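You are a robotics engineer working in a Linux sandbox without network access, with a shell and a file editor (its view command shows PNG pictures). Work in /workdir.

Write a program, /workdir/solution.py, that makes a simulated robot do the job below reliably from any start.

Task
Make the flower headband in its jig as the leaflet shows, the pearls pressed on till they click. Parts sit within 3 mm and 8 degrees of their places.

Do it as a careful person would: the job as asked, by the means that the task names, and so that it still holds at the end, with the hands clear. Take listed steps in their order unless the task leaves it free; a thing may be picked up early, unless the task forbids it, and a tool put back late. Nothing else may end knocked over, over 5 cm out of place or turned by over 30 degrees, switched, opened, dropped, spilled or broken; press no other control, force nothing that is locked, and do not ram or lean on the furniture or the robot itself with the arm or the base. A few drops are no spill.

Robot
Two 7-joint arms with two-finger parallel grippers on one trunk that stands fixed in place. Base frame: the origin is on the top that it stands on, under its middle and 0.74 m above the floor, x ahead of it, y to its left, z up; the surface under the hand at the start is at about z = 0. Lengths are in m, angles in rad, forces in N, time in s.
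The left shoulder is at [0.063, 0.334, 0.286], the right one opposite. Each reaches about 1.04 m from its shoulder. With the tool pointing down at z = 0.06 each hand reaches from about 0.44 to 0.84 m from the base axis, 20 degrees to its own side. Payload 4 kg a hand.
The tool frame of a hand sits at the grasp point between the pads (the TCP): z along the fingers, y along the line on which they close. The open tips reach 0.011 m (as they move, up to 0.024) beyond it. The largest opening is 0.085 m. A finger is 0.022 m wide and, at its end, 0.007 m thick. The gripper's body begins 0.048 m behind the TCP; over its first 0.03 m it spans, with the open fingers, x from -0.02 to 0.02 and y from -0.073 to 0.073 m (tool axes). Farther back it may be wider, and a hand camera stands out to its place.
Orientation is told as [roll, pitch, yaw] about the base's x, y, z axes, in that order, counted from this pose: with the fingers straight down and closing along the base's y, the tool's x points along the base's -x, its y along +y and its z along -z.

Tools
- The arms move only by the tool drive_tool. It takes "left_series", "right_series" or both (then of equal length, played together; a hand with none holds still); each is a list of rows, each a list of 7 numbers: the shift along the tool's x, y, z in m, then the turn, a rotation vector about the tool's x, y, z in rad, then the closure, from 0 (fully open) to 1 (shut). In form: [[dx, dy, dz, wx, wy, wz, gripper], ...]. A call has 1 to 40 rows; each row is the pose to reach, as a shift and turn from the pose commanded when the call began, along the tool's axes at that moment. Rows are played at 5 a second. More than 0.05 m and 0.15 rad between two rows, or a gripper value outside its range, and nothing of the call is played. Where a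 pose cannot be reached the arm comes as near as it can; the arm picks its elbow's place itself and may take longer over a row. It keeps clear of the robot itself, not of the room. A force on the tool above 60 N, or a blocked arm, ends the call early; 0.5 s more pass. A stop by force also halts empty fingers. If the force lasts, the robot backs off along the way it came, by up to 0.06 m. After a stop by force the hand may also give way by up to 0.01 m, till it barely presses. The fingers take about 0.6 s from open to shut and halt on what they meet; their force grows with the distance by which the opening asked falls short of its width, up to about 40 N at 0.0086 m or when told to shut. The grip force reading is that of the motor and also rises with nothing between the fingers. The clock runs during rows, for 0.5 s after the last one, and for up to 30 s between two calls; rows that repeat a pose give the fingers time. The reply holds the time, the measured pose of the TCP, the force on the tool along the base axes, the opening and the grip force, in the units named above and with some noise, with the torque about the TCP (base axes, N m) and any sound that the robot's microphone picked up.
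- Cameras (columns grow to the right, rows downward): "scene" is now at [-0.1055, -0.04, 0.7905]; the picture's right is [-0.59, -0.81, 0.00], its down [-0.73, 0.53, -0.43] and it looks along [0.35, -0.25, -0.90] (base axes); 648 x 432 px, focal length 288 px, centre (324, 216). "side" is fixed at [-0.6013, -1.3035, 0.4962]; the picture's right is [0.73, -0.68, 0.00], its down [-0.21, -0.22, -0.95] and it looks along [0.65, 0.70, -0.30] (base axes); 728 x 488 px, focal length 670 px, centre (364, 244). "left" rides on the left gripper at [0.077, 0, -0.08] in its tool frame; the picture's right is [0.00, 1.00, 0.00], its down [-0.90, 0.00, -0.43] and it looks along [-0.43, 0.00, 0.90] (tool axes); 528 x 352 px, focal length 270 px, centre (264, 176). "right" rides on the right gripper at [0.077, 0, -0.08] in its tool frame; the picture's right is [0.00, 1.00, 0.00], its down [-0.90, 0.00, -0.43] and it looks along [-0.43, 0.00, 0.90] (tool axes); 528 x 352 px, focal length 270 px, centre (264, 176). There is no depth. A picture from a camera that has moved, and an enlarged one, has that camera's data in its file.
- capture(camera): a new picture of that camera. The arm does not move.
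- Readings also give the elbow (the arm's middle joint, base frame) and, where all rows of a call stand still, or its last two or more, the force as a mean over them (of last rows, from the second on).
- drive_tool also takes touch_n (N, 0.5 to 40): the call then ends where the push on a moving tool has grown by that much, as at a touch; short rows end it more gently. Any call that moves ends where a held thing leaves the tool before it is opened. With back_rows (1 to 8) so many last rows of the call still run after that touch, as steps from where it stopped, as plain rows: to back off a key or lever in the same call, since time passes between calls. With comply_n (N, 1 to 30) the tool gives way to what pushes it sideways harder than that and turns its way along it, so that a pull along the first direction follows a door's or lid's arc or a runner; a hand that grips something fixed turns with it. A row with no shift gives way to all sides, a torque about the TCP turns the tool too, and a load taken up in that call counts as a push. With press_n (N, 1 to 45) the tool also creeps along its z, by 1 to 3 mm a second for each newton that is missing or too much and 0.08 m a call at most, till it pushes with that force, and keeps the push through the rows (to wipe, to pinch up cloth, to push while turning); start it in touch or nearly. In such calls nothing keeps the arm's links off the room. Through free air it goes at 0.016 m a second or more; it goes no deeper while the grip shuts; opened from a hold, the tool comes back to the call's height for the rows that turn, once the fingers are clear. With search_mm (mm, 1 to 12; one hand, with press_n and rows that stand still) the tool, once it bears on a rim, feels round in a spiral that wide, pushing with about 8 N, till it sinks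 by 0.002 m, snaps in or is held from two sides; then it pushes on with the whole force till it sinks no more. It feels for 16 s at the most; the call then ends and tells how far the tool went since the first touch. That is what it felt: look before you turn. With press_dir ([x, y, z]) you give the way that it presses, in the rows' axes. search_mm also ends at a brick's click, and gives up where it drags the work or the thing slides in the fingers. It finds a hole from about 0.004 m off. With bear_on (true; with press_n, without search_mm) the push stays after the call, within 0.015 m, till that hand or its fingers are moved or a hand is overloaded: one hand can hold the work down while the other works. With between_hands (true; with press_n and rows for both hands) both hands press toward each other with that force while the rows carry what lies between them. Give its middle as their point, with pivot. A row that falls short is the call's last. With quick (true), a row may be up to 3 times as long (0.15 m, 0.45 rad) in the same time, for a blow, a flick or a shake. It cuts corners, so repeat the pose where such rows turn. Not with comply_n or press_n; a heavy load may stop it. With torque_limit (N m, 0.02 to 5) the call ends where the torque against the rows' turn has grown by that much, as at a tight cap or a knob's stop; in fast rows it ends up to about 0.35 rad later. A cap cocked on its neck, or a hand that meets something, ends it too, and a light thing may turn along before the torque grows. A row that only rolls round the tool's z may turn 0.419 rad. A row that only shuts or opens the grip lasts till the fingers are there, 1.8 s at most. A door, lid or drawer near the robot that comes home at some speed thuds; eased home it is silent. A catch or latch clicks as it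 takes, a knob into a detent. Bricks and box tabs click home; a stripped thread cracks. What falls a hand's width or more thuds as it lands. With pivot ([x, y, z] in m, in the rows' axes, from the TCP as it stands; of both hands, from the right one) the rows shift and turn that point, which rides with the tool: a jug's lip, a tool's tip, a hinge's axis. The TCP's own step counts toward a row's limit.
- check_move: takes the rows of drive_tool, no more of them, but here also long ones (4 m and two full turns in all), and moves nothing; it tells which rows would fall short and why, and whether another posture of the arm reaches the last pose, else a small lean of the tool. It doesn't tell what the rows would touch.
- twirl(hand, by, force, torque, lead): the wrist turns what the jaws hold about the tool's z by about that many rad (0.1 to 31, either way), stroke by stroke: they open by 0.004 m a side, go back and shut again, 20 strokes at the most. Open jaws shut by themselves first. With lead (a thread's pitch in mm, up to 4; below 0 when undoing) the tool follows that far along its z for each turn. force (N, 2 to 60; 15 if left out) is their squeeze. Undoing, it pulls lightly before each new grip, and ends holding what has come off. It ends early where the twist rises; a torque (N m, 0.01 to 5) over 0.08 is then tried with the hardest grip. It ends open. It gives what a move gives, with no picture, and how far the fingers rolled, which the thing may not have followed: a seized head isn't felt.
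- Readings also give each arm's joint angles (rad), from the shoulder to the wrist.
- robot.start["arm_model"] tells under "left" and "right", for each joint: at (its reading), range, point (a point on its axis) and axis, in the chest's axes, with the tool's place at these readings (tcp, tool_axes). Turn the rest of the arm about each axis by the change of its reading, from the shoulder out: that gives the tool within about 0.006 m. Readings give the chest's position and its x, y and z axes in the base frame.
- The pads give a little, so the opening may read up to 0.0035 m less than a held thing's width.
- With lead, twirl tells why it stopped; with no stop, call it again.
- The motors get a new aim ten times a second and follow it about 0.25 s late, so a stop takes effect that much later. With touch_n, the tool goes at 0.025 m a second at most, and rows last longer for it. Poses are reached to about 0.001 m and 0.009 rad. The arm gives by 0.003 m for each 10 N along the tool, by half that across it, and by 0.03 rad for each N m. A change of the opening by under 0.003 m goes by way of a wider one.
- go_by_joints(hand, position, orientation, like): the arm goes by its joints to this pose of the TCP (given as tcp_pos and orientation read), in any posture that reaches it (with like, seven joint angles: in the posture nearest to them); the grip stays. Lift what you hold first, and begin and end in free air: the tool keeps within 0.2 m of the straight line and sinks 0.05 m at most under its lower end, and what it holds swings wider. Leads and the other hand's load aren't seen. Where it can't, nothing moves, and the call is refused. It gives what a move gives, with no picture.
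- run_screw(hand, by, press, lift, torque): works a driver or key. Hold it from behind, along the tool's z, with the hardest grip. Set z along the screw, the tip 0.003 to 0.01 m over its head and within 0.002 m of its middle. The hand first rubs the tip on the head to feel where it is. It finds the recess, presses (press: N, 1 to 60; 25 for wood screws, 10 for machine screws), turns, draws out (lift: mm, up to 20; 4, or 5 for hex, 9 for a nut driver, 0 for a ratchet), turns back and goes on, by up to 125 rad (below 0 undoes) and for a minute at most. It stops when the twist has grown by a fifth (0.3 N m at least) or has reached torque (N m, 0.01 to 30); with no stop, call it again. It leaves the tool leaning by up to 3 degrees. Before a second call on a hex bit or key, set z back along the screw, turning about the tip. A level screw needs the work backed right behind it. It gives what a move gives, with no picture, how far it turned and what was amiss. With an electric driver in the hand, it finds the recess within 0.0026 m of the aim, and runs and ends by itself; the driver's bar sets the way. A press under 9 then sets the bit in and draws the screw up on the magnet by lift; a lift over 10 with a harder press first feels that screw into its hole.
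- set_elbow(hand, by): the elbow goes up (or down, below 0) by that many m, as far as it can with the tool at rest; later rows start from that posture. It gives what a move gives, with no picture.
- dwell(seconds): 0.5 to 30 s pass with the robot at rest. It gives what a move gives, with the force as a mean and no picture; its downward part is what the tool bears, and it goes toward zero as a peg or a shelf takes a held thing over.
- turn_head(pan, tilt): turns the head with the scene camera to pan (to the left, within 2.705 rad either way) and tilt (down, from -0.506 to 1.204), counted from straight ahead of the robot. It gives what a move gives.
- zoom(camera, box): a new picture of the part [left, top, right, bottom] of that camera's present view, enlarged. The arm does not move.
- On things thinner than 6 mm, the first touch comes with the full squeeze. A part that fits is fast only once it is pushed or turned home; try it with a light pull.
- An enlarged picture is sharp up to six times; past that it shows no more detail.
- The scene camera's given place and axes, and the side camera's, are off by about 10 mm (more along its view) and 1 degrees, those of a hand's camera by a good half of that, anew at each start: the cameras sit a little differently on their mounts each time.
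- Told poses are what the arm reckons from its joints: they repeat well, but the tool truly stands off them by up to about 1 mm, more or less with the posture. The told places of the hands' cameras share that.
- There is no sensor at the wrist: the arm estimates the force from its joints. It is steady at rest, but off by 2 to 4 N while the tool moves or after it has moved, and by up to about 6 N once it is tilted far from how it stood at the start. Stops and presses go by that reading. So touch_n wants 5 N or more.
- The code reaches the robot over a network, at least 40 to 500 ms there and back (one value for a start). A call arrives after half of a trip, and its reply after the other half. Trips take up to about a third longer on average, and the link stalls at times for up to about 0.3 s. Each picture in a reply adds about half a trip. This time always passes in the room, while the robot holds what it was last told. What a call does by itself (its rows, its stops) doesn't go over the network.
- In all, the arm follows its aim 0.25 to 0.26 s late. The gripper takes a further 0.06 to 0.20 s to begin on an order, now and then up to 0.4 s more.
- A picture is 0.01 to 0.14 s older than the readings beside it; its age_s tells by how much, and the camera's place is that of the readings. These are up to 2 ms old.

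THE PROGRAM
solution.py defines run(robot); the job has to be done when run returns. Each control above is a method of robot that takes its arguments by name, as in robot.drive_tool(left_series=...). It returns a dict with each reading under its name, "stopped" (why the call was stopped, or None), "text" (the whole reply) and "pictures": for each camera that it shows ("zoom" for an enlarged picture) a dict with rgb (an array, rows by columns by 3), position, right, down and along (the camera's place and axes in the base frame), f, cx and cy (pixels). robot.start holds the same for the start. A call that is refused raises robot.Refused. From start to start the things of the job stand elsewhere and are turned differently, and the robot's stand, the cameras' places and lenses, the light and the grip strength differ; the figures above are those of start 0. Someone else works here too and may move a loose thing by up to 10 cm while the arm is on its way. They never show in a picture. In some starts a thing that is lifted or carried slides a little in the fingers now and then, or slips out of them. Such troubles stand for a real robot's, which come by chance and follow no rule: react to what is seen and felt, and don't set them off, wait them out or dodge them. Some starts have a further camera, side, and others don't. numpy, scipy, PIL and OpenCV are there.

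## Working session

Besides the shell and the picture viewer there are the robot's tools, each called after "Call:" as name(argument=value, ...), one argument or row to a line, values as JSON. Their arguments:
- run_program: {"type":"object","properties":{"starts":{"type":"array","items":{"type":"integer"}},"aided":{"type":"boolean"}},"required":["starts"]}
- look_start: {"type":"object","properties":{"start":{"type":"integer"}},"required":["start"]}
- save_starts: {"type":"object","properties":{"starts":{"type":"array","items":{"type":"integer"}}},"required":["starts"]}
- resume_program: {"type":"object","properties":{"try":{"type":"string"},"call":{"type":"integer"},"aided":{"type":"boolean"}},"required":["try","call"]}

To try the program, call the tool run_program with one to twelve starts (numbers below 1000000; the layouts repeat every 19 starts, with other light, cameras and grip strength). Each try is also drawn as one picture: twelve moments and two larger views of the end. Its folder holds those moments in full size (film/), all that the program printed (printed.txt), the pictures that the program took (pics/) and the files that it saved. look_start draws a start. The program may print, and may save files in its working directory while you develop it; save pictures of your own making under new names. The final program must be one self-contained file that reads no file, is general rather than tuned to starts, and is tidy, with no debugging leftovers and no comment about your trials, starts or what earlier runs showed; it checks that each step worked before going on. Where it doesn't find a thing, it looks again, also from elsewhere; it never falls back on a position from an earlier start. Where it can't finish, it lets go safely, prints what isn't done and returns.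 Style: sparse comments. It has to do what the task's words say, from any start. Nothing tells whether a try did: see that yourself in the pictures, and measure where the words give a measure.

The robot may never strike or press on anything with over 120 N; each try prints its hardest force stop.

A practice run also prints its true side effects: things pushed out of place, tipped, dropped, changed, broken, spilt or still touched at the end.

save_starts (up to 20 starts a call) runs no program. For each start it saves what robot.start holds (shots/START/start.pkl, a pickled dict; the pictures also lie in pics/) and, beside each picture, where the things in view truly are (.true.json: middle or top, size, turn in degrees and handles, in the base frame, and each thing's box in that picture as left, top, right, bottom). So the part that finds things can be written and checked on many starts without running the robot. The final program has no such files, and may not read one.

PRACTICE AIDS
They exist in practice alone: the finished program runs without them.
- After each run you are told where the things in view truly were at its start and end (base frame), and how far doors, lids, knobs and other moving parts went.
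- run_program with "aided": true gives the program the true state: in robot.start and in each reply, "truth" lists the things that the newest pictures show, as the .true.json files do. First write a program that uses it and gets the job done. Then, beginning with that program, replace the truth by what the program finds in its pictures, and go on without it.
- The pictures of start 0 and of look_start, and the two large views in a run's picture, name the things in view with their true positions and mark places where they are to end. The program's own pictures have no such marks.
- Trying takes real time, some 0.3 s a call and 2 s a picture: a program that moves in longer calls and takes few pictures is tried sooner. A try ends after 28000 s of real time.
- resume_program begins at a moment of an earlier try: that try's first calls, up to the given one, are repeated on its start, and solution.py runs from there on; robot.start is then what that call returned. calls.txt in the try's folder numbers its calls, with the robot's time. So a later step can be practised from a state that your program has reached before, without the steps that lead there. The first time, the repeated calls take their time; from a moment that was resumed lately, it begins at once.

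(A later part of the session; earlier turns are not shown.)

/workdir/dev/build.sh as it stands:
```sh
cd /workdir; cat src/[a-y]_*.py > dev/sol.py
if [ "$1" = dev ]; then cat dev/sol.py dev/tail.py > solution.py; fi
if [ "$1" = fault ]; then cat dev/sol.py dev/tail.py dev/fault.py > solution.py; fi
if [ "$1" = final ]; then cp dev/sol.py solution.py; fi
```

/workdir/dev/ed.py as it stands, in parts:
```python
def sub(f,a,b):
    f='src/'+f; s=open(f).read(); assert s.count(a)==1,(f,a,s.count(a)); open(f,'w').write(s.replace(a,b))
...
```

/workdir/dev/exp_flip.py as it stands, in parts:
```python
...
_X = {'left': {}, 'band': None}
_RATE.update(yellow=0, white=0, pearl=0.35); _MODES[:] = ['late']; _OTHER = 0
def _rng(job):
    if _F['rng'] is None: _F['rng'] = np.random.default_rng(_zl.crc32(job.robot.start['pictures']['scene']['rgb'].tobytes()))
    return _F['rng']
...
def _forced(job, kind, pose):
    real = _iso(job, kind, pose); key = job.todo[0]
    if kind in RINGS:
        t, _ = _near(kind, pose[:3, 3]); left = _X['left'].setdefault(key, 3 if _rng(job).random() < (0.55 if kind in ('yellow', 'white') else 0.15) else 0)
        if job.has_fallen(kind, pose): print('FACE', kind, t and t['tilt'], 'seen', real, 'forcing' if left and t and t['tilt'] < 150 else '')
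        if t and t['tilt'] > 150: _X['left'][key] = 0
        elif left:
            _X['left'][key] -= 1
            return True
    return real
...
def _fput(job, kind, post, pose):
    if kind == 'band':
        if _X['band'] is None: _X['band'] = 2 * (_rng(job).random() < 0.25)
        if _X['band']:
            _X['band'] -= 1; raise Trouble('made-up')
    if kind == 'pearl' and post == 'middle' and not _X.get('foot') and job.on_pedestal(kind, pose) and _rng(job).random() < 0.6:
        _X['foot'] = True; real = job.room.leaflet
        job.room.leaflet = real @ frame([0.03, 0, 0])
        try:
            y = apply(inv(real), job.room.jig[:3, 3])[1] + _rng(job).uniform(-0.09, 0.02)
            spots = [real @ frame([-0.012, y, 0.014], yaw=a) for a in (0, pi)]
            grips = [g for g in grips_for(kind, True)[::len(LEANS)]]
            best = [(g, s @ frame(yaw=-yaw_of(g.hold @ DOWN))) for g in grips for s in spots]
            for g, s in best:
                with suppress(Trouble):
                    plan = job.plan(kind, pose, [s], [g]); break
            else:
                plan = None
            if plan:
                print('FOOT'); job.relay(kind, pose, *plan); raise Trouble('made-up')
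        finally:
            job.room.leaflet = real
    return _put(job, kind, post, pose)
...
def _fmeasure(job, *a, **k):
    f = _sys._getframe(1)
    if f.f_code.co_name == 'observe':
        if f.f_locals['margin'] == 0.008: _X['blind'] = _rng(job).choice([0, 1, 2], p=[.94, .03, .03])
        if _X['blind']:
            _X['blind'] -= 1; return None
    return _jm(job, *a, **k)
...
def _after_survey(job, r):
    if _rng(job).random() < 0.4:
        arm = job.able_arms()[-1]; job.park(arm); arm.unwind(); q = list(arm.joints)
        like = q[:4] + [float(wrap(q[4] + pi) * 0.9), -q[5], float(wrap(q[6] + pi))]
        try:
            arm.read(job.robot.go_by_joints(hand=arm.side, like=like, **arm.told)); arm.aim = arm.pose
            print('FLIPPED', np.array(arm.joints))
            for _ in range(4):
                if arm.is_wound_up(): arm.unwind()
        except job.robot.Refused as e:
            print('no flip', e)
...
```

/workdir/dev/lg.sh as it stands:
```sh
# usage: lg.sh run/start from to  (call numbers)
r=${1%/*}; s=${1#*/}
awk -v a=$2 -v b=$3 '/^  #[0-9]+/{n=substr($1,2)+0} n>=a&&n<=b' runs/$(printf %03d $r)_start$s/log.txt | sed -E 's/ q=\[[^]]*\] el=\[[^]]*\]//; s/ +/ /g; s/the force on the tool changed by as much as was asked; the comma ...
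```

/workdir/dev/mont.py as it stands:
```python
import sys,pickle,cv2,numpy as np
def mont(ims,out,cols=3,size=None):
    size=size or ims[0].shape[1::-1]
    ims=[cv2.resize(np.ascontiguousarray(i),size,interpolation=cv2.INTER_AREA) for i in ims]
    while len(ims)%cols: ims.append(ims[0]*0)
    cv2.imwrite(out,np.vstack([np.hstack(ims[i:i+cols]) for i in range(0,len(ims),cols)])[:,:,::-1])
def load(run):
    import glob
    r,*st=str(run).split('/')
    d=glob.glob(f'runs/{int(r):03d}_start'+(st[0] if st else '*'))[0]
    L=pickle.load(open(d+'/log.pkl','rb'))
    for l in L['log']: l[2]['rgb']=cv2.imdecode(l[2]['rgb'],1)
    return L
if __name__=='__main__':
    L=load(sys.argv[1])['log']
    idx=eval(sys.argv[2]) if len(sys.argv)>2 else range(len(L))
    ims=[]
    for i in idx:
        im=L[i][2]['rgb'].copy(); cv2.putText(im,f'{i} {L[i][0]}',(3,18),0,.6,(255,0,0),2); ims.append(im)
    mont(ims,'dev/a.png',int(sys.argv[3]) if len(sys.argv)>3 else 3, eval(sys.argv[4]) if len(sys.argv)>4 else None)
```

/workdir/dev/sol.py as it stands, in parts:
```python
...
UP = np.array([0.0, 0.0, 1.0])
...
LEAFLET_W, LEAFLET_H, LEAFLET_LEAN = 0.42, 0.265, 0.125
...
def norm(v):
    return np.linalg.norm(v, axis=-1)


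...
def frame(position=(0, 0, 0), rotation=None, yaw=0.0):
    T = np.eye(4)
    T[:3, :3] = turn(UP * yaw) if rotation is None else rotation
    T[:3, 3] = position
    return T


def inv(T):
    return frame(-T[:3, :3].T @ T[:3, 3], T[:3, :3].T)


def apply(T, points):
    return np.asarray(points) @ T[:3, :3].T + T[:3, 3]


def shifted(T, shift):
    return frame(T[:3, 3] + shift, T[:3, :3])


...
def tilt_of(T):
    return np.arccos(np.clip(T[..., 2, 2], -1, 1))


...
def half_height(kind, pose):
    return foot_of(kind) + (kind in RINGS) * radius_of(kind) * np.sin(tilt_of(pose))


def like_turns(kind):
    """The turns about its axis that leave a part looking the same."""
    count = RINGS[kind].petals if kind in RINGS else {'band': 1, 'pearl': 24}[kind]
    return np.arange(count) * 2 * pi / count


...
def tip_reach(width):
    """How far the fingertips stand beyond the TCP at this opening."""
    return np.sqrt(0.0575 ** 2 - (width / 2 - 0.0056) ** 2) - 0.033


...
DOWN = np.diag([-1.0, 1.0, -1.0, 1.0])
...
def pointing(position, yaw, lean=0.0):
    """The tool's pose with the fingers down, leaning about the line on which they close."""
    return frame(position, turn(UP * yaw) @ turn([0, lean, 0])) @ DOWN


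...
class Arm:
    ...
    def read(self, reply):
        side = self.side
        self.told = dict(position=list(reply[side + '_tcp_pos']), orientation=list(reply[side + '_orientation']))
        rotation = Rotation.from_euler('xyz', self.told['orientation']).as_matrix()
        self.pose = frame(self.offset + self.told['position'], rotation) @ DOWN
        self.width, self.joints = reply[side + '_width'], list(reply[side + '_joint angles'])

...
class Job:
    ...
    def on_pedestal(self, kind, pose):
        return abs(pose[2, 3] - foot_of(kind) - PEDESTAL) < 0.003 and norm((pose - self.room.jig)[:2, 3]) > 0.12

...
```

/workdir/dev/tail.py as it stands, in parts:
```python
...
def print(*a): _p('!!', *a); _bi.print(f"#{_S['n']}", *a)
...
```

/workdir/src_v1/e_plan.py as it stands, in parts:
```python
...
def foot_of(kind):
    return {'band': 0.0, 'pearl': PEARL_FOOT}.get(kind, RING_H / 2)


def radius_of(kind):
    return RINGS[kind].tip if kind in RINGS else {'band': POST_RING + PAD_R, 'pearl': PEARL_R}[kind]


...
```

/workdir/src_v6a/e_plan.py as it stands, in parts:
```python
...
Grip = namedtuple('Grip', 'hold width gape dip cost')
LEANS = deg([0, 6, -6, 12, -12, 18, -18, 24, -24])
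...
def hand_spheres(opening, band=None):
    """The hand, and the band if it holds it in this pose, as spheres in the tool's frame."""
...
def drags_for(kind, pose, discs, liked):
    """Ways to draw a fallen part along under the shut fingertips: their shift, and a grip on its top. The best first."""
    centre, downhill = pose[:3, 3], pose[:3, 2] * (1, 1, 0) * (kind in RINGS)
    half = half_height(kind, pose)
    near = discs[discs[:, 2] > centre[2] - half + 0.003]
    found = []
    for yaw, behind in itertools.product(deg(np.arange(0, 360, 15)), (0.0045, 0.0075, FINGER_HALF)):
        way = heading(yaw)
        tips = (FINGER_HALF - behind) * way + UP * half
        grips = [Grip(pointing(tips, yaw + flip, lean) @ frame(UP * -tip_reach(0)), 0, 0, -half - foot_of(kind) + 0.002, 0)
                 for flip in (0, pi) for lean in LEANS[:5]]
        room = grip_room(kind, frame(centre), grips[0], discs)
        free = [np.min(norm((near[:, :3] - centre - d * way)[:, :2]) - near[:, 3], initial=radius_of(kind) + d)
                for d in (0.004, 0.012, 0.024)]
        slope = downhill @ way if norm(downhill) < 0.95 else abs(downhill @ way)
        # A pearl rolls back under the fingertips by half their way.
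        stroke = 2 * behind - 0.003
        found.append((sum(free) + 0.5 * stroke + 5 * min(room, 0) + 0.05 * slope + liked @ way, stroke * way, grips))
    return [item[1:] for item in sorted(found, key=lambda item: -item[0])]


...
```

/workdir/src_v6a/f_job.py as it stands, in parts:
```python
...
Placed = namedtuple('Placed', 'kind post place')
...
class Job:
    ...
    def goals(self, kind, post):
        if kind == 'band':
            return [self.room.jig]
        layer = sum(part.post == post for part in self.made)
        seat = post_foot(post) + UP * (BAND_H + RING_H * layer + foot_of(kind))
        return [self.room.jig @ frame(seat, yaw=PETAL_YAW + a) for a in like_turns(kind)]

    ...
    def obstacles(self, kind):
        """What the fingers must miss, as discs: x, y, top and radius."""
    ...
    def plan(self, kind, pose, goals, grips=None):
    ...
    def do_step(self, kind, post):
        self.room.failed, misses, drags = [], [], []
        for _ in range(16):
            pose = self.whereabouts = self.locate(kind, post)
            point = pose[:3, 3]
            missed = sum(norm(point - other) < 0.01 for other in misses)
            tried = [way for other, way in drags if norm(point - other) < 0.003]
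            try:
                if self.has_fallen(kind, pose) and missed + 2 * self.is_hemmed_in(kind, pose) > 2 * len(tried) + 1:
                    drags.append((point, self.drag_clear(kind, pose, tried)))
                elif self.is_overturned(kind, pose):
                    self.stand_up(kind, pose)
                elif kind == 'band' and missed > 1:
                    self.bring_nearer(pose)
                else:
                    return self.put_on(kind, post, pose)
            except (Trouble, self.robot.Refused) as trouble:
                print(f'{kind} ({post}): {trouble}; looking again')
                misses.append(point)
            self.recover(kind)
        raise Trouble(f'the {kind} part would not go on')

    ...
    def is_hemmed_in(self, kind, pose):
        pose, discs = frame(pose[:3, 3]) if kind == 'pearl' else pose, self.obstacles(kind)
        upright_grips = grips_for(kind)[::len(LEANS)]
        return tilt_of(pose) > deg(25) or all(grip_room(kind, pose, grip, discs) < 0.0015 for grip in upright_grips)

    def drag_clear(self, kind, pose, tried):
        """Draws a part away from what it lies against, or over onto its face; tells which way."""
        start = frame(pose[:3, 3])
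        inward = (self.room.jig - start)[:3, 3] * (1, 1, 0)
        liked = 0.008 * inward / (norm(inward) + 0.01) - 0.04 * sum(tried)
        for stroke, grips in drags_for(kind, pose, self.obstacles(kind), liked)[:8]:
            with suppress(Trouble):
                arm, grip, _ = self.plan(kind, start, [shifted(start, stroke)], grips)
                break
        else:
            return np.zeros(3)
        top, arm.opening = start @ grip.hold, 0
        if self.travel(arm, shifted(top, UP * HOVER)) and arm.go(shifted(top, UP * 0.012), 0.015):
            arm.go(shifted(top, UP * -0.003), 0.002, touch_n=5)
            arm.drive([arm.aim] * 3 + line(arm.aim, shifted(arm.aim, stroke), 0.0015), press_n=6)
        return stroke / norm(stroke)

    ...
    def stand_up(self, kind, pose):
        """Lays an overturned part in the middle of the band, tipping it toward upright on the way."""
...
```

View /workdir/dev/a.png

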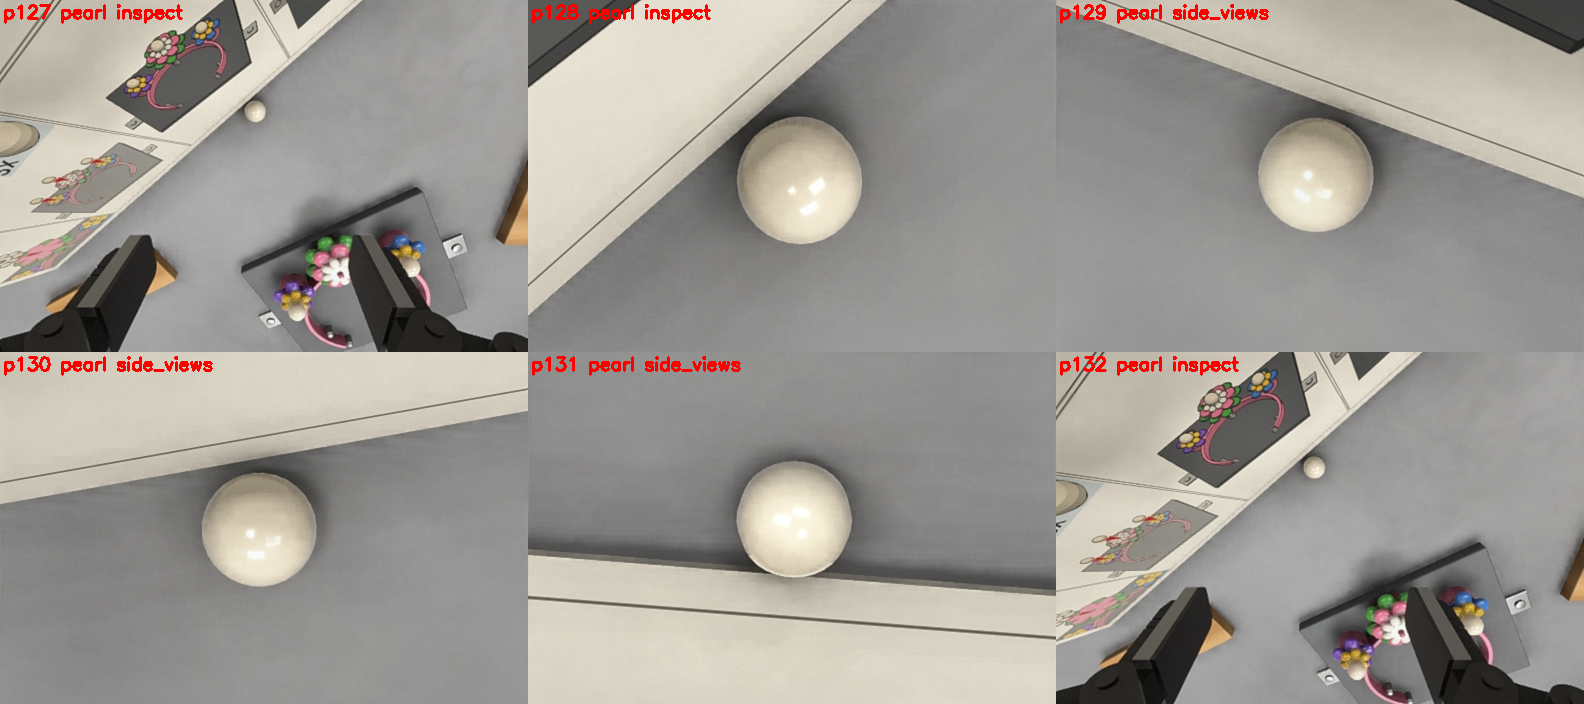

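```bash
cd /workdir && sh dev/lg.sh 21/22 688 696 150; echo; sh dev/lg.sh 21/20 1108 1115 150; sh dev/lg.sh 21/20 1135 1142 150; echo; sh dev/lg.sh 21/26 1320 1327 150;  sh dev/lg.sh 21/30 542 550 150; python3 dev/dbg.py c2 k1 21/22:p142,p147
```

```text
 #688 pic 146 left side_views
!! found pearl at [225.59 -2.42 -5. ] tilt 0 (true 0, off [-1.13 -0.7 0. ])
 plan left lean=12 hold=[-4.87 -1.3 30.7 ] w=0 twist=-116->-118
 #691 t=1063.0 l n=3 p=[490.6 -77.9 97.7] w=0.0 F=[-0.5, -0.3, 2.9] 
 #692 t=1064.6 l n=5 p=[490.4 -77.6 49.4] w=0.0 F=[-0.5, -1.4, 1.5] 
 err=[-0.29 0.6 -0.08] [-0.12 0.31 -0.01]
 #693 t=1067.2 l n=9 p=[490.9 -78.3 37.7] w=0.0 F=[-1.2, -0.1, 1.7] {'touch_n': 5} stopped in row 9 (left hand): the force on the tool changed by as m
 err=[ 0.21 -0.1 3.22] [0 0.31 -0.01]
 #694 t=1071.1 l n=16 p=[508.4 -74.9 37.6] w=0.0 F=[-5.7, -1.3, 4.8] {'press_n': 6} 
!! dragged pearl at [225.59 -2.42 -5. ] tilt 0 (true 0, off [-19.13 -3.7 0. ]) way [ 0.97 0.26 0 ]
 #695 t=1073.0 l n=6 p=[509.8 -73.2 95.5] w=0.0 F=[-0.6, -1.1, -0.6] 
 err=[ 1.4 1.7 -2.1] [-0.19 -0.11 -0.11]

 #1108 pic 252 left side_views
!! found pearl at [164.73 -19.87 -5. ] tilt 0 (true 0, off [0.3 0.77 0. ])
 plan left lean=6 hold=[-2.53 0. 31.09] w=0 twist=-129->-127
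 #1111 t=1762.6 l n=2 p=[435. -94.5 97.6] w=0.0 F=[-0.8, -0.7, -0.4] 
 #1112 t=1764.5 l n=5 p=[435.1 -94.1 50. ] w=0.0 F=[-0.9, 0.2, 0.9] 
 err=[-0.26 0.51 0.06] [ 0.01 -0.07 0.11]
 #1113 t=1767.2 l n=9 p=[435.2 -94.8 34.9] w=0.0 F=[-0.5, -0.3, 0.2] {'touch_n': 5} 
 err=[-0.16 -0.19 -0.04] [ 0.01 -0.07 0.11]
 #1114 t=1771.2 l n=16 p=[422.2 -95.6 25.7] w=0.0 F=[4.0, 0.6, 6.0] {'press_n': 6} 
!! dragged pearl at [164.73 -19.87 -5. ] tilt 0 (true 0, off [ 8.3 93.77 0. ]) way [-1. 0. -0.]
 #1115 t=1773.3 l n=6 p=[418.9 -94.9 80.6] w=0.0 F=[0.0, -1.4, -1.1] 
 err=[-3.3 0.7 -5.1] [-0.22 0.46 0.11]
 #1135 pic 257 left side_views
!! found pearl at [ 156.49 -113.57 -5. ] tilt 0 (true 0, off [0.36 0.04 0. ])
 plan left lean=0 hold=[ 0. 0. 31.23] w=0 twist=-126->-124
 #1138 t=1821.5 l n=2 p=[ 429.9 -188.7 97.7] w=0.0 F=[0.0, -0.6, 0.9] 
 #1139 t=1823.3 l n=5 p=[ 429.6 -188.9 50.2] w=0.0 F=[-0.1, 0.3, 1.1] 
 err=[-0.34 -0.56 0.13] [-0.11 0.29 0.11]
 #1140 t=1826.0 l n=9 p=[ 429.3 -188.7 37.8] w=0.0 F=[-1.3, 1.0, 1.8] {'touch_n': 5} stopped in row 9 (left hand): the force on the tool changed by as
 err=[-0.64 -0.36 2.73] [-0.11 -0.23 0.11]
 #1141 t=1830.1 l n=16 p=[ 413.7 -189.3 37.9] w=0.0 F=[2.3, 0.3, 7.7] {'press_n': 6} 
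!! dragged pearl at [ 156.49 -113.57 -5. ] tilt 0 (true 0, off [16.36 2.04 0. ]) way [-1. 0. -0.]
 #1142 t=1832.1 l n=6 p=[ 411.2 -189.4 93.3] w=0.0 F=[-0.2, 0.0, 0.1] 
 err=[-2.5 -0.1 -4.6] [-0.23 0.46 0.11]

 #1320 pic 444 left side_views
!! found pearl at [189.04 -17.65 -5. ] tilt 0 (true 0, off [0.51 1.3 0. ])
 plan left lean=6 hold=[-2.53 0. 31.09] w=0 twist=-139->-137
 #1323 t=1443.9 l n=4 p=[455.9 9.4 97.8] w=0.0 F=[1.7, 0.7, 0.0] 
 #1324 t=1445.5 l n=5 p=[455.5 9.8 49.7] w=0.0 F=[1.2, 0.7, 0.3] 
 err=[-0.8 0.49 -0.2 ] [-0.1 -0.07 0.11]
 #1325 t=1447.9 l n=9 p=[456.7 8.7 37.4] w=0.0 F=[1.5, -0.4, 1.8] {'touch_n': 5} stopped in row 9 (left hand): the force on the tool changed by as muc
 err=[ 0.4 -0.61 2.5 ] [-0.1 -0.07 0.11]
 #1326 t=1451.7 l n=16 p=[440.3 8.6 36.8] w=0.0 F=[3.1, 0.4, 6.6] {'press_n': 6} 
!! dragged pearl at [189.04 -17.65 -5. ] tilt 0 (true 23, off [ 3.51 1.3 -2. ]) way [-1. 0.01 0. ]
 #1327 t=1453.4 l n=6 p=[439. 8.9 93. ] w=0.0 F=[1.7, -0.4, -0.8] 
 err=[-1.3 0.3 -3.8] [-0.11 0.4 0. ]
 #542 pic 153 left side_views
!! found pearl at [171.3 -81.27 -5. ] tilt 0 (true 0, off [0.52 0.7 0. ])
 plan left lean=6 hold=[-2.53 0. 31.09] w=0 twist=-141->-139
 #545 t=714.2 l n=16 p=[370.6 -1.3 97. ] w=0.0 F=[1.5, -0.9, 0.3] 
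 #546 t=717.9 l n=15 p=[438.3 44.6 98. ] w=0.0 F=[0.0, -0.5, 0.2] 
 #547 t=719.6 l n=5 p=[438.4 43.8 50. ] w=0.0 F=[2.8, -2.0, 1.7] 
 err=[-0.22 -0.07 0.08] [-0.01 -0.02 -0.11]
 #548 t=722.2 l n=9 p=[438.9 43.6 37.5] w=0.0 F=[0.8, -0.8, 1.9] {'touch_n': 5} stopped in row 9 (left hand): the force on the tool changed by as much
 err=[ 0.28 -0.27 2.58] [-0.01 -0.02 -0.11]
 #549 t=726.1 l n=16 p=[422.6 43.3 36.8] w=0.0 F=[3.8, 0.5, 7.7] {'press_n': 6} 
!! dragged pearl at [171.3 -81.27 -5. ] tilt 0 (true 17, off [ 2.52 0.7 -1. ]) way [-1. 0. 0.]
 #550 t=727.9 l n=6 p=[421.1 43.3 93.5] w=0.0 F=[1.6, -0.1, -2.1] 
 err=[-1.5 0. -3.3] [0.07 0.46 0.11]
```

View /workdir/dev/a.png

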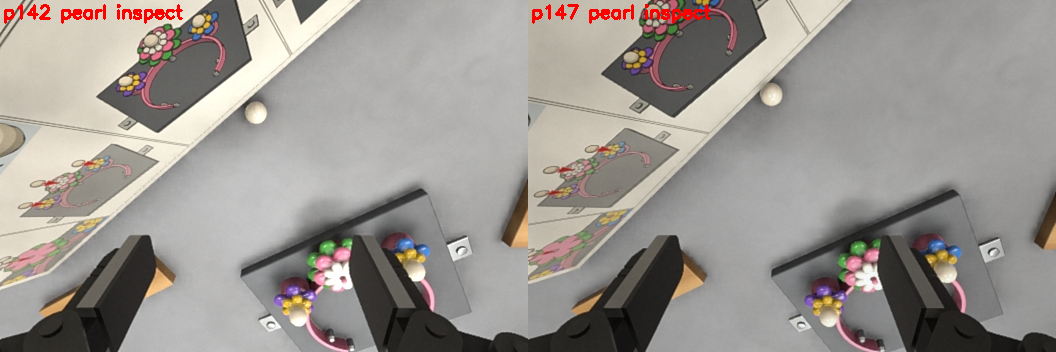

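```bash
cd /workdir && PYTHONPATH=dev python3 - <<'E'
from ed import *
sub('src/e_plan.py','''        grips = [Grip(pointing(tips, yaw + flip, lean) @ frame(UP * -tip_reach(0)), 0, 0, -half - foot_of(kind) + 0.002, 0)
                 for flip in (0, pi) for lean in LEANS[:5]]
''','''        # Leaning fingertips tend to slide over the part.
        grips = [Grip(pointing(tips, yaw + flip, lean) @ frame(UP * -tip_reach(0)), 0, 0, dip, 40 * abs(lean))
                 for flip in (0, pi) for lean in LEANS[:5]]
''')
sub('src/e_plan.py','''    half = half_height(kind, pose)
    near =''','''    half = half_height(kind, pose)
    dip = 0.002 - half - foot_of(kind)
    near =''')
sub('src/f_job.py','''        liked = 0.008 * inward / (norm(inward) + 0.01) - 0.04 * sum(tried)
''','''        liked = 0.008 * inward / (norm(inward) + 0.01) - 0.04 * sum(tried)
        if (inv(self.room.leaflet) @ pose)[0, 3] > -0.03 - radius_of(kind):
            # The leaflet stands loose: never toward it.
            liked -= 0.4 * self.room.leaflet[:3, 0]
''')
sub('src/f_job.py','''                    self.stand_up(kind, pose)
''','''                    # Where a grip has failed, one across other petals may hold.
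                    self.stand_up(kind, pose @ frame(yaw=len(misses) * like_turns(kind)[1]))
''')
E
sh dev/build.sh; cat > dev/z3.py <<'E'
from dbg import *
class R:
    class Refused(Exception): pass
for run,p in (('21/22',(227,-2.3)),('21/26',(189,-17.6)),('21/30',(171.3,-81.3)),('21/34',(216.8,-81.4)),('21/20',(164.7,-19.9))):
    L=load(run); r=R(); r.start=pickle.load(open('shots/20/start.pkl','rb')); job=Job(r)
    job.room.jig,job.room.leaflet=L['jig'],L['leaflet']
    p=apply(L['jig'],[p[0]/1e3,p[1]/1e3,-.005]); print(run, apply(inv(L['leaflet']),p)*1000)
    for a in job.arms: a.jig=L['jig']; a.can_follow=lambda p:True
    for k,post in job.todo[:10]: job.made.append(Placed(k,post,inv(L['jig'])@job.goals(k,post)[0]))
    for back in (-.004,0,.008,.016,.024):
        pose=frame(p-back*L['leaflet'][:3,0]); inward=(L['jig']-pose)[:3,3]*(1,1,0)
        D=drags_for('pearl',pose,job.obstacles('pearl'),0.008*inward/(norm(inward)+.01)-0.4*L['leaflet'][:3,0]); ok=[]
        for d,g in D[:4]:
            try: arm,grip,_=job.plan('pearl',pose,[shifted(pose,d)],g); ok.append((arm.side[0],(d*1000).round()[:2].tolist(),round(np.degrees(tilt_of(grip.hold@DOWN)))))
            except Trouble: ok.append(None)
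        try: job.plan('pearl',pose,job.goals('pearl','middle')); pk=True
        except Trouble: pk=False
        print(' ',back,job.is_hemmed_in('pearl',pose),pk,ok)
E
OMP_NUM_THREADS=1 python3 dev/z3.py
```

```text
21/22 [-10.87 -66.6    7.  ]
  -0.004 True False [('l', [-18.0, -5.0], 6), ('l', [-12.0, -3.0], 12), ('l', [-6.0, -2.0], 12), ('l', [-19.0, 0.0], 12)]
  0 True False [('l', [-18.0, -5.0], 6), ('l', [-12.0, -3.0], 6), ('l', [-6.0, -2.0], 6), ('l', [-19.0, 0.0], 12)]
  0.008 True False [('l', [-18.0, -5.0], 0), ('l', [-12.0, -3.0], 0), ('l', [-6.0, -2.0], 6), ('l', [-19.0, 0.0], 6)]
  0.016 False True [('l', [-18.0, -5.0], 0), ('l', [-12.0, -3.0], 0), ('l', [-6.0, -2.0], 0), ('l', [-19.0, 0.0], 0)]
  0.024 False True [('l', [-18.0, -5.0], 0), ('l', [-12.0, -3.0], 0), ('l', [-6.0, -2.0], 0), ('l', [-19.0, 0.0], 0)]
21/26 [-11.85  -3.45   7.  ]
  -0.004 True False [('l', [-18.0, -5.0], 6), ('l', [-12.0, -3.0], 12), ('l', [-6.0, -2.0], 12), ('r', [-19.0, 0.0], 12)]
  0 True False [('l', [-18.0, -5.0], 6), ('l', [-12.0, -3.0], 6), ('l', [-6.0, -2.0], 12), ('r', [-19.0, 0.0], 6)]
  0.008 True True [('l', [-18.0, -5.0], 0), ('l', [-12.0, -3.0], 0), ('l', [-6.0, -2.0], 6), ('r', [-19.0, 0.0], 0)]
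  0.016 False True [('l', [-18.0, -5.0], 0), ('l', [-12.0, -3.0], 0), ('l', [-6.0, -2.0], 0), ('r', [-19.0, 0.0], 0)]
  0.024 False True [('l', [-18.0, -5.0], 0), ('l', [-12.0, -3.0], 0), ('l', [-6.0, -2.0], 0), ('r', [-19.0, 0.0], 0)]
21/30 [-10.63 -18.34   7.  ]
  -0.004 True False [('r', [-19.0, 0.0], 6), ('r', [-12.0, 0.0], 12), ('r', [-6.0, 0.0], 12), ('r', [-18.0, 5.0], 12)]
  0 True False [('r', [-19.0, 0.0], 6), ('r', [-12.0, 0.0], 6), ('r', [-6.0, 0.0], 6), ('r', [-18.0, 5.0], 12)]
  0.008 True True [('r', [-19.0, 0.0], 0), ('r', [-12.0, 0.0], 0), ('r', [-6.0, 0.0], 0), ('r', [-18.0, 5.0], 6)]
  0.016 False True [('r', [-19.0, 0.0], 0), ('r', [-12.0, 0.0], 0), ('r', [-6.0, 0.0], 0), ('r', [-18.0, 5.0], 0)]
  0.024 False True [('r', [-19.0, 0.0], 0), ('r', [-12.0, 0.0], 0), ('r', [-6.0, 0.0], 0), ('r', [-18.0, 5.0], 0)]
21/34 [-10.92   8.     7.  ]
  -0.004 True False [('r', [-19.0, 0.0], 6), ('r', [-12.0, 0.0], 12), ('r', [-6.0, 0.0], 12), ('r', [-18.0, -5.0], 12)]
  0 True False [('r', [-19.0, 0.0], 6), ('r', [-12.0, 0.0], 6), ('r', [-6.0, 0.0], 6), ('r', [-18.0, -5.0], 12)]
  0.008 True False [('r', [-19.0, 0.0], 0), ('r', [-12.0, 0.0], 0), ('r', [-6.0, 0.0], 6), ('r', [-18.0, -5.0], 6)]
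  0.016 False True [('r', [-19.0, 0.0], 0), ('r', [-12.0, 0.0], 0), ('r', [-6.0, 0.0], 0), ('r', [-18.0, -5.0], 0)]
  0.024 False True [('r', [-19.0, 0.0], 0), ('r', [-12.0, 0.0], 0), ('r', [-6.0, 0.0], 0), ('r', [-18.0, -5.0], 0)]
21/20 [-9.01 24.21  7.  ]
  -0.004 True False [('l', [-19.0, 0.0], 6), ('l', [-12.0, 0.0], 12), ('l', [-6.0, 0.0], 12), ('l', [-18.0, -5.0], 12)]
  0 True False [('l', [-19.0, 0.0], 6), ('l', [-12.0, 0.0], 6), ('l', [-6.0, 0.0], 12), ('l', [-18.0, -5.0], 12)]
  0.008 True False [('l', [-19.0, 0.0], 0), ('l', [-12.0, 0.0], 0), ('l', [-6.0, 0.0], 6), ('l', [-18.0, -5.0], 6)]
  0.016 False True [('l', [-19.0, 0.0], 0), ('l', [-12.0, 0.0], 0), ('l', [-6.0, 0.0], 0), ('l', [-18.0, -5.0], 0)]
  0.024 False True [('l', [-19.0, 0.0], 0), ('l', [-12.0, 0.0], 0), ('l', [-6.0, 0.0], 0), ('l', [-18.0, -5.0], 0)]Traceback (most recent call last):
  File "<stdin>", line 2, in <module>
  File "/workdir/dev/ed.py", line 2, in sub
    f='src/'+f; s=open(f).read(); assert s.count(a)==1,(f,a,s.count(a)); open(f,'w').write(s.replace(a,b))
                  ~~~~^^^
FileNotFoundError: [Errno 2] No such file or directory: 'src/src/e_plan.py'
```

```bash
cd /workdir && PYTHONPATH=dev python3 - <<'E'
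from ed import *
sub('e_plan.py','''        grips = [Grip(pointing(tips, yaw + flip, lean) @ frame(UP * -tip_reach(0)), 0, 0, -half - foot_of(kind) + 0.002, 0)
                 for flip in (0, pi) for lean in LEANS[:5]]
''','''        # Leaning fingertips tend to slide over the part.
        grips = [Grip(pointing(tips, yaw + flip, lean) @ frame(UP * -tip_reach(0)), 0, 0, dip, 40 * abs(lean))
                 for flip in (0, pi) for lean in LEANS[:5]]
''')
sub('e_plan.py','''    half = half_height(kind, pose)
    near =''','''    half = half_height(kind, pose)
    dip = 0.002 - half - foot_of(kind)
    near =''')
sub('f_job.py','''        liked = 0.008 * inward / (norm(inward) + 0.01) - 0.04 * sum(tried)
''','''        liked = 0.008 * inward / (norm(inward) + 0.01) - 0.04 * sum(tried)
        if (inv(self.room.leaflet) @ pose)[0, 3] > -0.03 - radius_of(kind):
            # The leaflet stands loose: never toward it.
            liked -= 0.4 * self.room.leaflet[:3, 0]
''')
sub('f_job.py','''                    self.stand_up(kind, pose)
''','''                    # Where a grip has failed, one across other petals may hold.
                    self.stand_up(kind, pose @ frame(yaw=len(misses) * like_turns(kind)[1]))
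''')
E
sh dev/build.sh; cat >> dev/z3.py <<'E'
    pose=frame(p); D=drags_for('pearl',pose,job.obstacles('pearl'),-0.4*L['leaflet'][:3,0]); S=hand_spheres(0)
    T=(pose@D[0][1][5].hold)[None]; T2=(pose@D[0][1][0].hold)[None]
    for T in (T,T2):
        pts=apply(T[0],S[:,:3]); x,y,z=apply(inv(L['leaflet']),pts).T
        print('   ',((z*LEAFLET_LEAN-x*LEAFLET_H)/np.hypot(LEAFLET_LEAN,LEAFLET_H)-S[:,3])*1000)
E
OMP_NUM_THREADS=1 python3 dev/z3.py | cut -c1-130; python3 - <<'E'
import json,glob
d=json.load(open(glob.glob('/workdir/shots/20/pics/*scene*.true.json')[0]))
for t in (d if isinstance(d,list) else d.get('things',d)):
    if 'leaflet' in str(t) : print(t)
E
```

```text
21/22 [-10.87 -66.6    7.  ]
  -0.004 True False [('l', [-18.0, -5.0], 0), ('l', [-12.0, -3.0], 0), ('l', [-6.0, -2.0], 0), ('l', [-19.0, 0.0], 6)]
  0 True False [('l', [-18.0, -5.0], 0), ('l', [-12.0, -3.0], 0), ('l', [-6.0, -2.0], 0), ('l', [-19.0, 0.0], 0)]
  0.008 True False [('l', [-18.0, -5.0], 0), ('l', [-12.0, -3.0], 0), ('l', [-6.0, -2.0], 0), ('l', [-19.0, 0.0], 0)]
  0.016 False True [('l', [-18.0, -5.0], 0), ('l', [-12.0, -3.0], 0), ('l', [-6.0, -2.0], 0), ('l', [-19.0, 0.0], 0)]
  0.024 False True [('l', [-18.0, -5.0], 0), ('l', [-12.0, -3.0], 0), ('l', [-6.0, -2.0], 0), ('l', [-19.0, 0.0], 0)]
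    [115.72  23.07  57.2   84.86  22.16  20.52]
    [-28.94  23.07  57.2   84.86  20.52  22.16]
21/26 [-11.85  -3.45   7.  ]
  -0.004 True False [('l', [-18.0, -5.0], 0), ('l', [-12.0, -3.0], 0), ('l', [-6.0, -2.0], 0), ('r', [-19.0, 0.0], 6)]
  0 True False [('l', [-18.0, -5.0], 0), ('l', [-12.0, -3.0], 0), ('l', [-6.0, -2.0], 0), ('r', [-19.0, 0.0], 0)]
  0.008 True True [('l', [-18.0, -5.0], 0), ('l', [-12.0, -3.0], 0), ('l', [-6.0, -2.0], 0), ('r', [-19.0, 0.0], 0)]
  0.016 False True [('l', [-18.0, -5.0], 0), ('l', [-12.0, -3.0], 0), ('l', [-6.0, -2.0], 0), ('r', [-19.0, 0.0], 0)]
  0.024 False True [('l', [-18.0, -5.0], 0), ('l', [-12.0, -3.0], 0), ('l', [-6.0, -2.0], 0), ('r', [-19.0, 0.0], 0)]
    [116.49  23.96  58.09  85.75  24.16  20.29]
    [-27.93  23.96  58.09  85.75  20.29  24.16]
21/30 [-10.63 -18.34   7.  ]
  -0.004 True False [('r', [-19.0, 0.0], 0), ('r', [-12.0, 0.0], 0), ('r', [-6.0, 0.0], 0), ('r', [-18.0, 5.0], 6)]
  0 True False [('r', [-19.0, 0.0], 0), ('r', [-12.0, 0.0], 0), ('r', [-6.0, 0.0], 0), ('r', [-18.0, 5.0], 0)]
  0.008 True True [('r', [-19.0, 0.0], 0), ('r', [-12.0, 0.0], 0), ('r', [-6.0, 0.0], 0), ('r', [-18.0, 5.0], 0)]
  0.016 False True [('r', [-19.0, 0.0], 0), ('r', [-12.0, 0.0], 0), ('r', [-6.0, 0.0], 0), ('r', [-18.0, 5.0], 0)]
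  0.024 False True [('r', [-19.0, 0.0], 0), ('r', [-12.0, 0.0], 0), ('r', [-6.0, 0.0], 0), ('r', [-18.0, 5.0], 0)]
    [115.52  22.85  56.98  84.64  21.23  21.  ]
    [-29.19  22.85  56.98  84.64  21.    21.23]
21/34 [-10.92   8.     7.  ]
  -0.004 True False [('r', [-19.0, 0.0], 6), ('r', [-12.0, 0.0], 6), ('r', [-6.0, 0.0], 0), ('r', [-18.0, -5.0], 6)]
  0 True False [('r', [-19.0, 0.0], 6), ('r', [-12.0, 0.0], 0), ('r', [-6.0, 0.0], 0), ('r', [-18.0, -5.0], 0)]
  0.008 True False [('r', [-19.0, 0.0], 0), ('r', [-12.0, 0.0], 0), ('r', [-6.0, 0.0], 0), ('r', [-18.0, -5.0], 0)]
  0.016 False True [('r', [-19.0, 0.0], 0), ('r', [-12.0, 0.0], 0), ('r', [-6.0, 0.0], 0), ('r', [-18.0, -5.0], 0)]
  0.024 False True [('r', [-19.0, 0.0], 0), ('r', [-12.0, 0.0], 0), ('r', [-6.0, 0.0], 0), ('r', [-18.0, -5.0], 0)]
    [115.75  23.11  57.24  84.9   20.43  22.33]
    [-28.89  23.11  57.24  84.9   22.33  20.43]
21/20 [-9.01 24.21  7.  ]
  -0.004 True False [('l', [-19.0, 0.0], 0), ('l', [-12.0, 0.0], 0), ('l', [-6.0, 0.0], 0), ('l', [-18.0, -5.0], 6)]
  0 True False [('l', [-19.0, 0.0], 0), ('l', [-12.0, 0.0], 0), ('l', [-6.0, 0.0], 0), ('l', [-18.0, -5.0], 6)]
  0.008 True False [('l', [-19.0, 0.0], 0), ('l', [-12.0, 0.0], 0), ('l', [-6.0, 0.0], 0), ('l', [-18.0, -5.0], 0)]
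  0.016 False True [('l', [-19.0, 0.0], 0), ('l', [-12.0, 0.0], 0), ('l', [-6.0, 0.0], 0), ('l', [-18.0, -5.0], 0)]
  0.024 False True [('l', [-19.0, 0.0], 0), ('l', [-12.0, 0.0], 0), ('l', [-6.0, 0.0], 0), ('l', [-18.0, -5.0], 0)]
    [114.05  21.39  55.51  83.18  19.19  20.12]
    [-30.64  21.39  55.51  83.18  20.12  19.19]
{'name': 'leaflet', 'centre': [0.549, -0.103, 0.133], 'size': [0.42, 0.193, 0.265], 'yaw': -87.0, 'tilt': 0, 'foot_top_z': [0.0, 0.265], 'box': [256, 55, 394, 168]}
```

```bash
cd /workdir && python3 - <<'E'
s=open('dev/exp_flip.py').read()
s=s.replace("(0.55 if kind in ('yellow', 'white') else 0.15)","(0.6 if kind == 'green' else 0.0)")
s=s.replace("2 * (_rng(job).random() < 0.25)","0")
s=s.replace("post == 'middle' and not _X.get('foot') and job.on_pedestal(kind, pose) and _rng(job).random() < 0.6","not _X.get('foot') and job.on_pedestal(kind, pose)")
s=s.replace("p=[.94, .03, .03]","p=[1, 0, 0]").replace("if _rng(job).random() < 0.4:","if False:").replace("pearl=0.35","pearl=0.0")
open('dev/exp_foot.py','w').write(s)
E
sh dev/build.sh; cat dev/sol.py dev/tail.py dev/fault.py dev/exp_foot.py > solution.py
```

```text
(no output)
```

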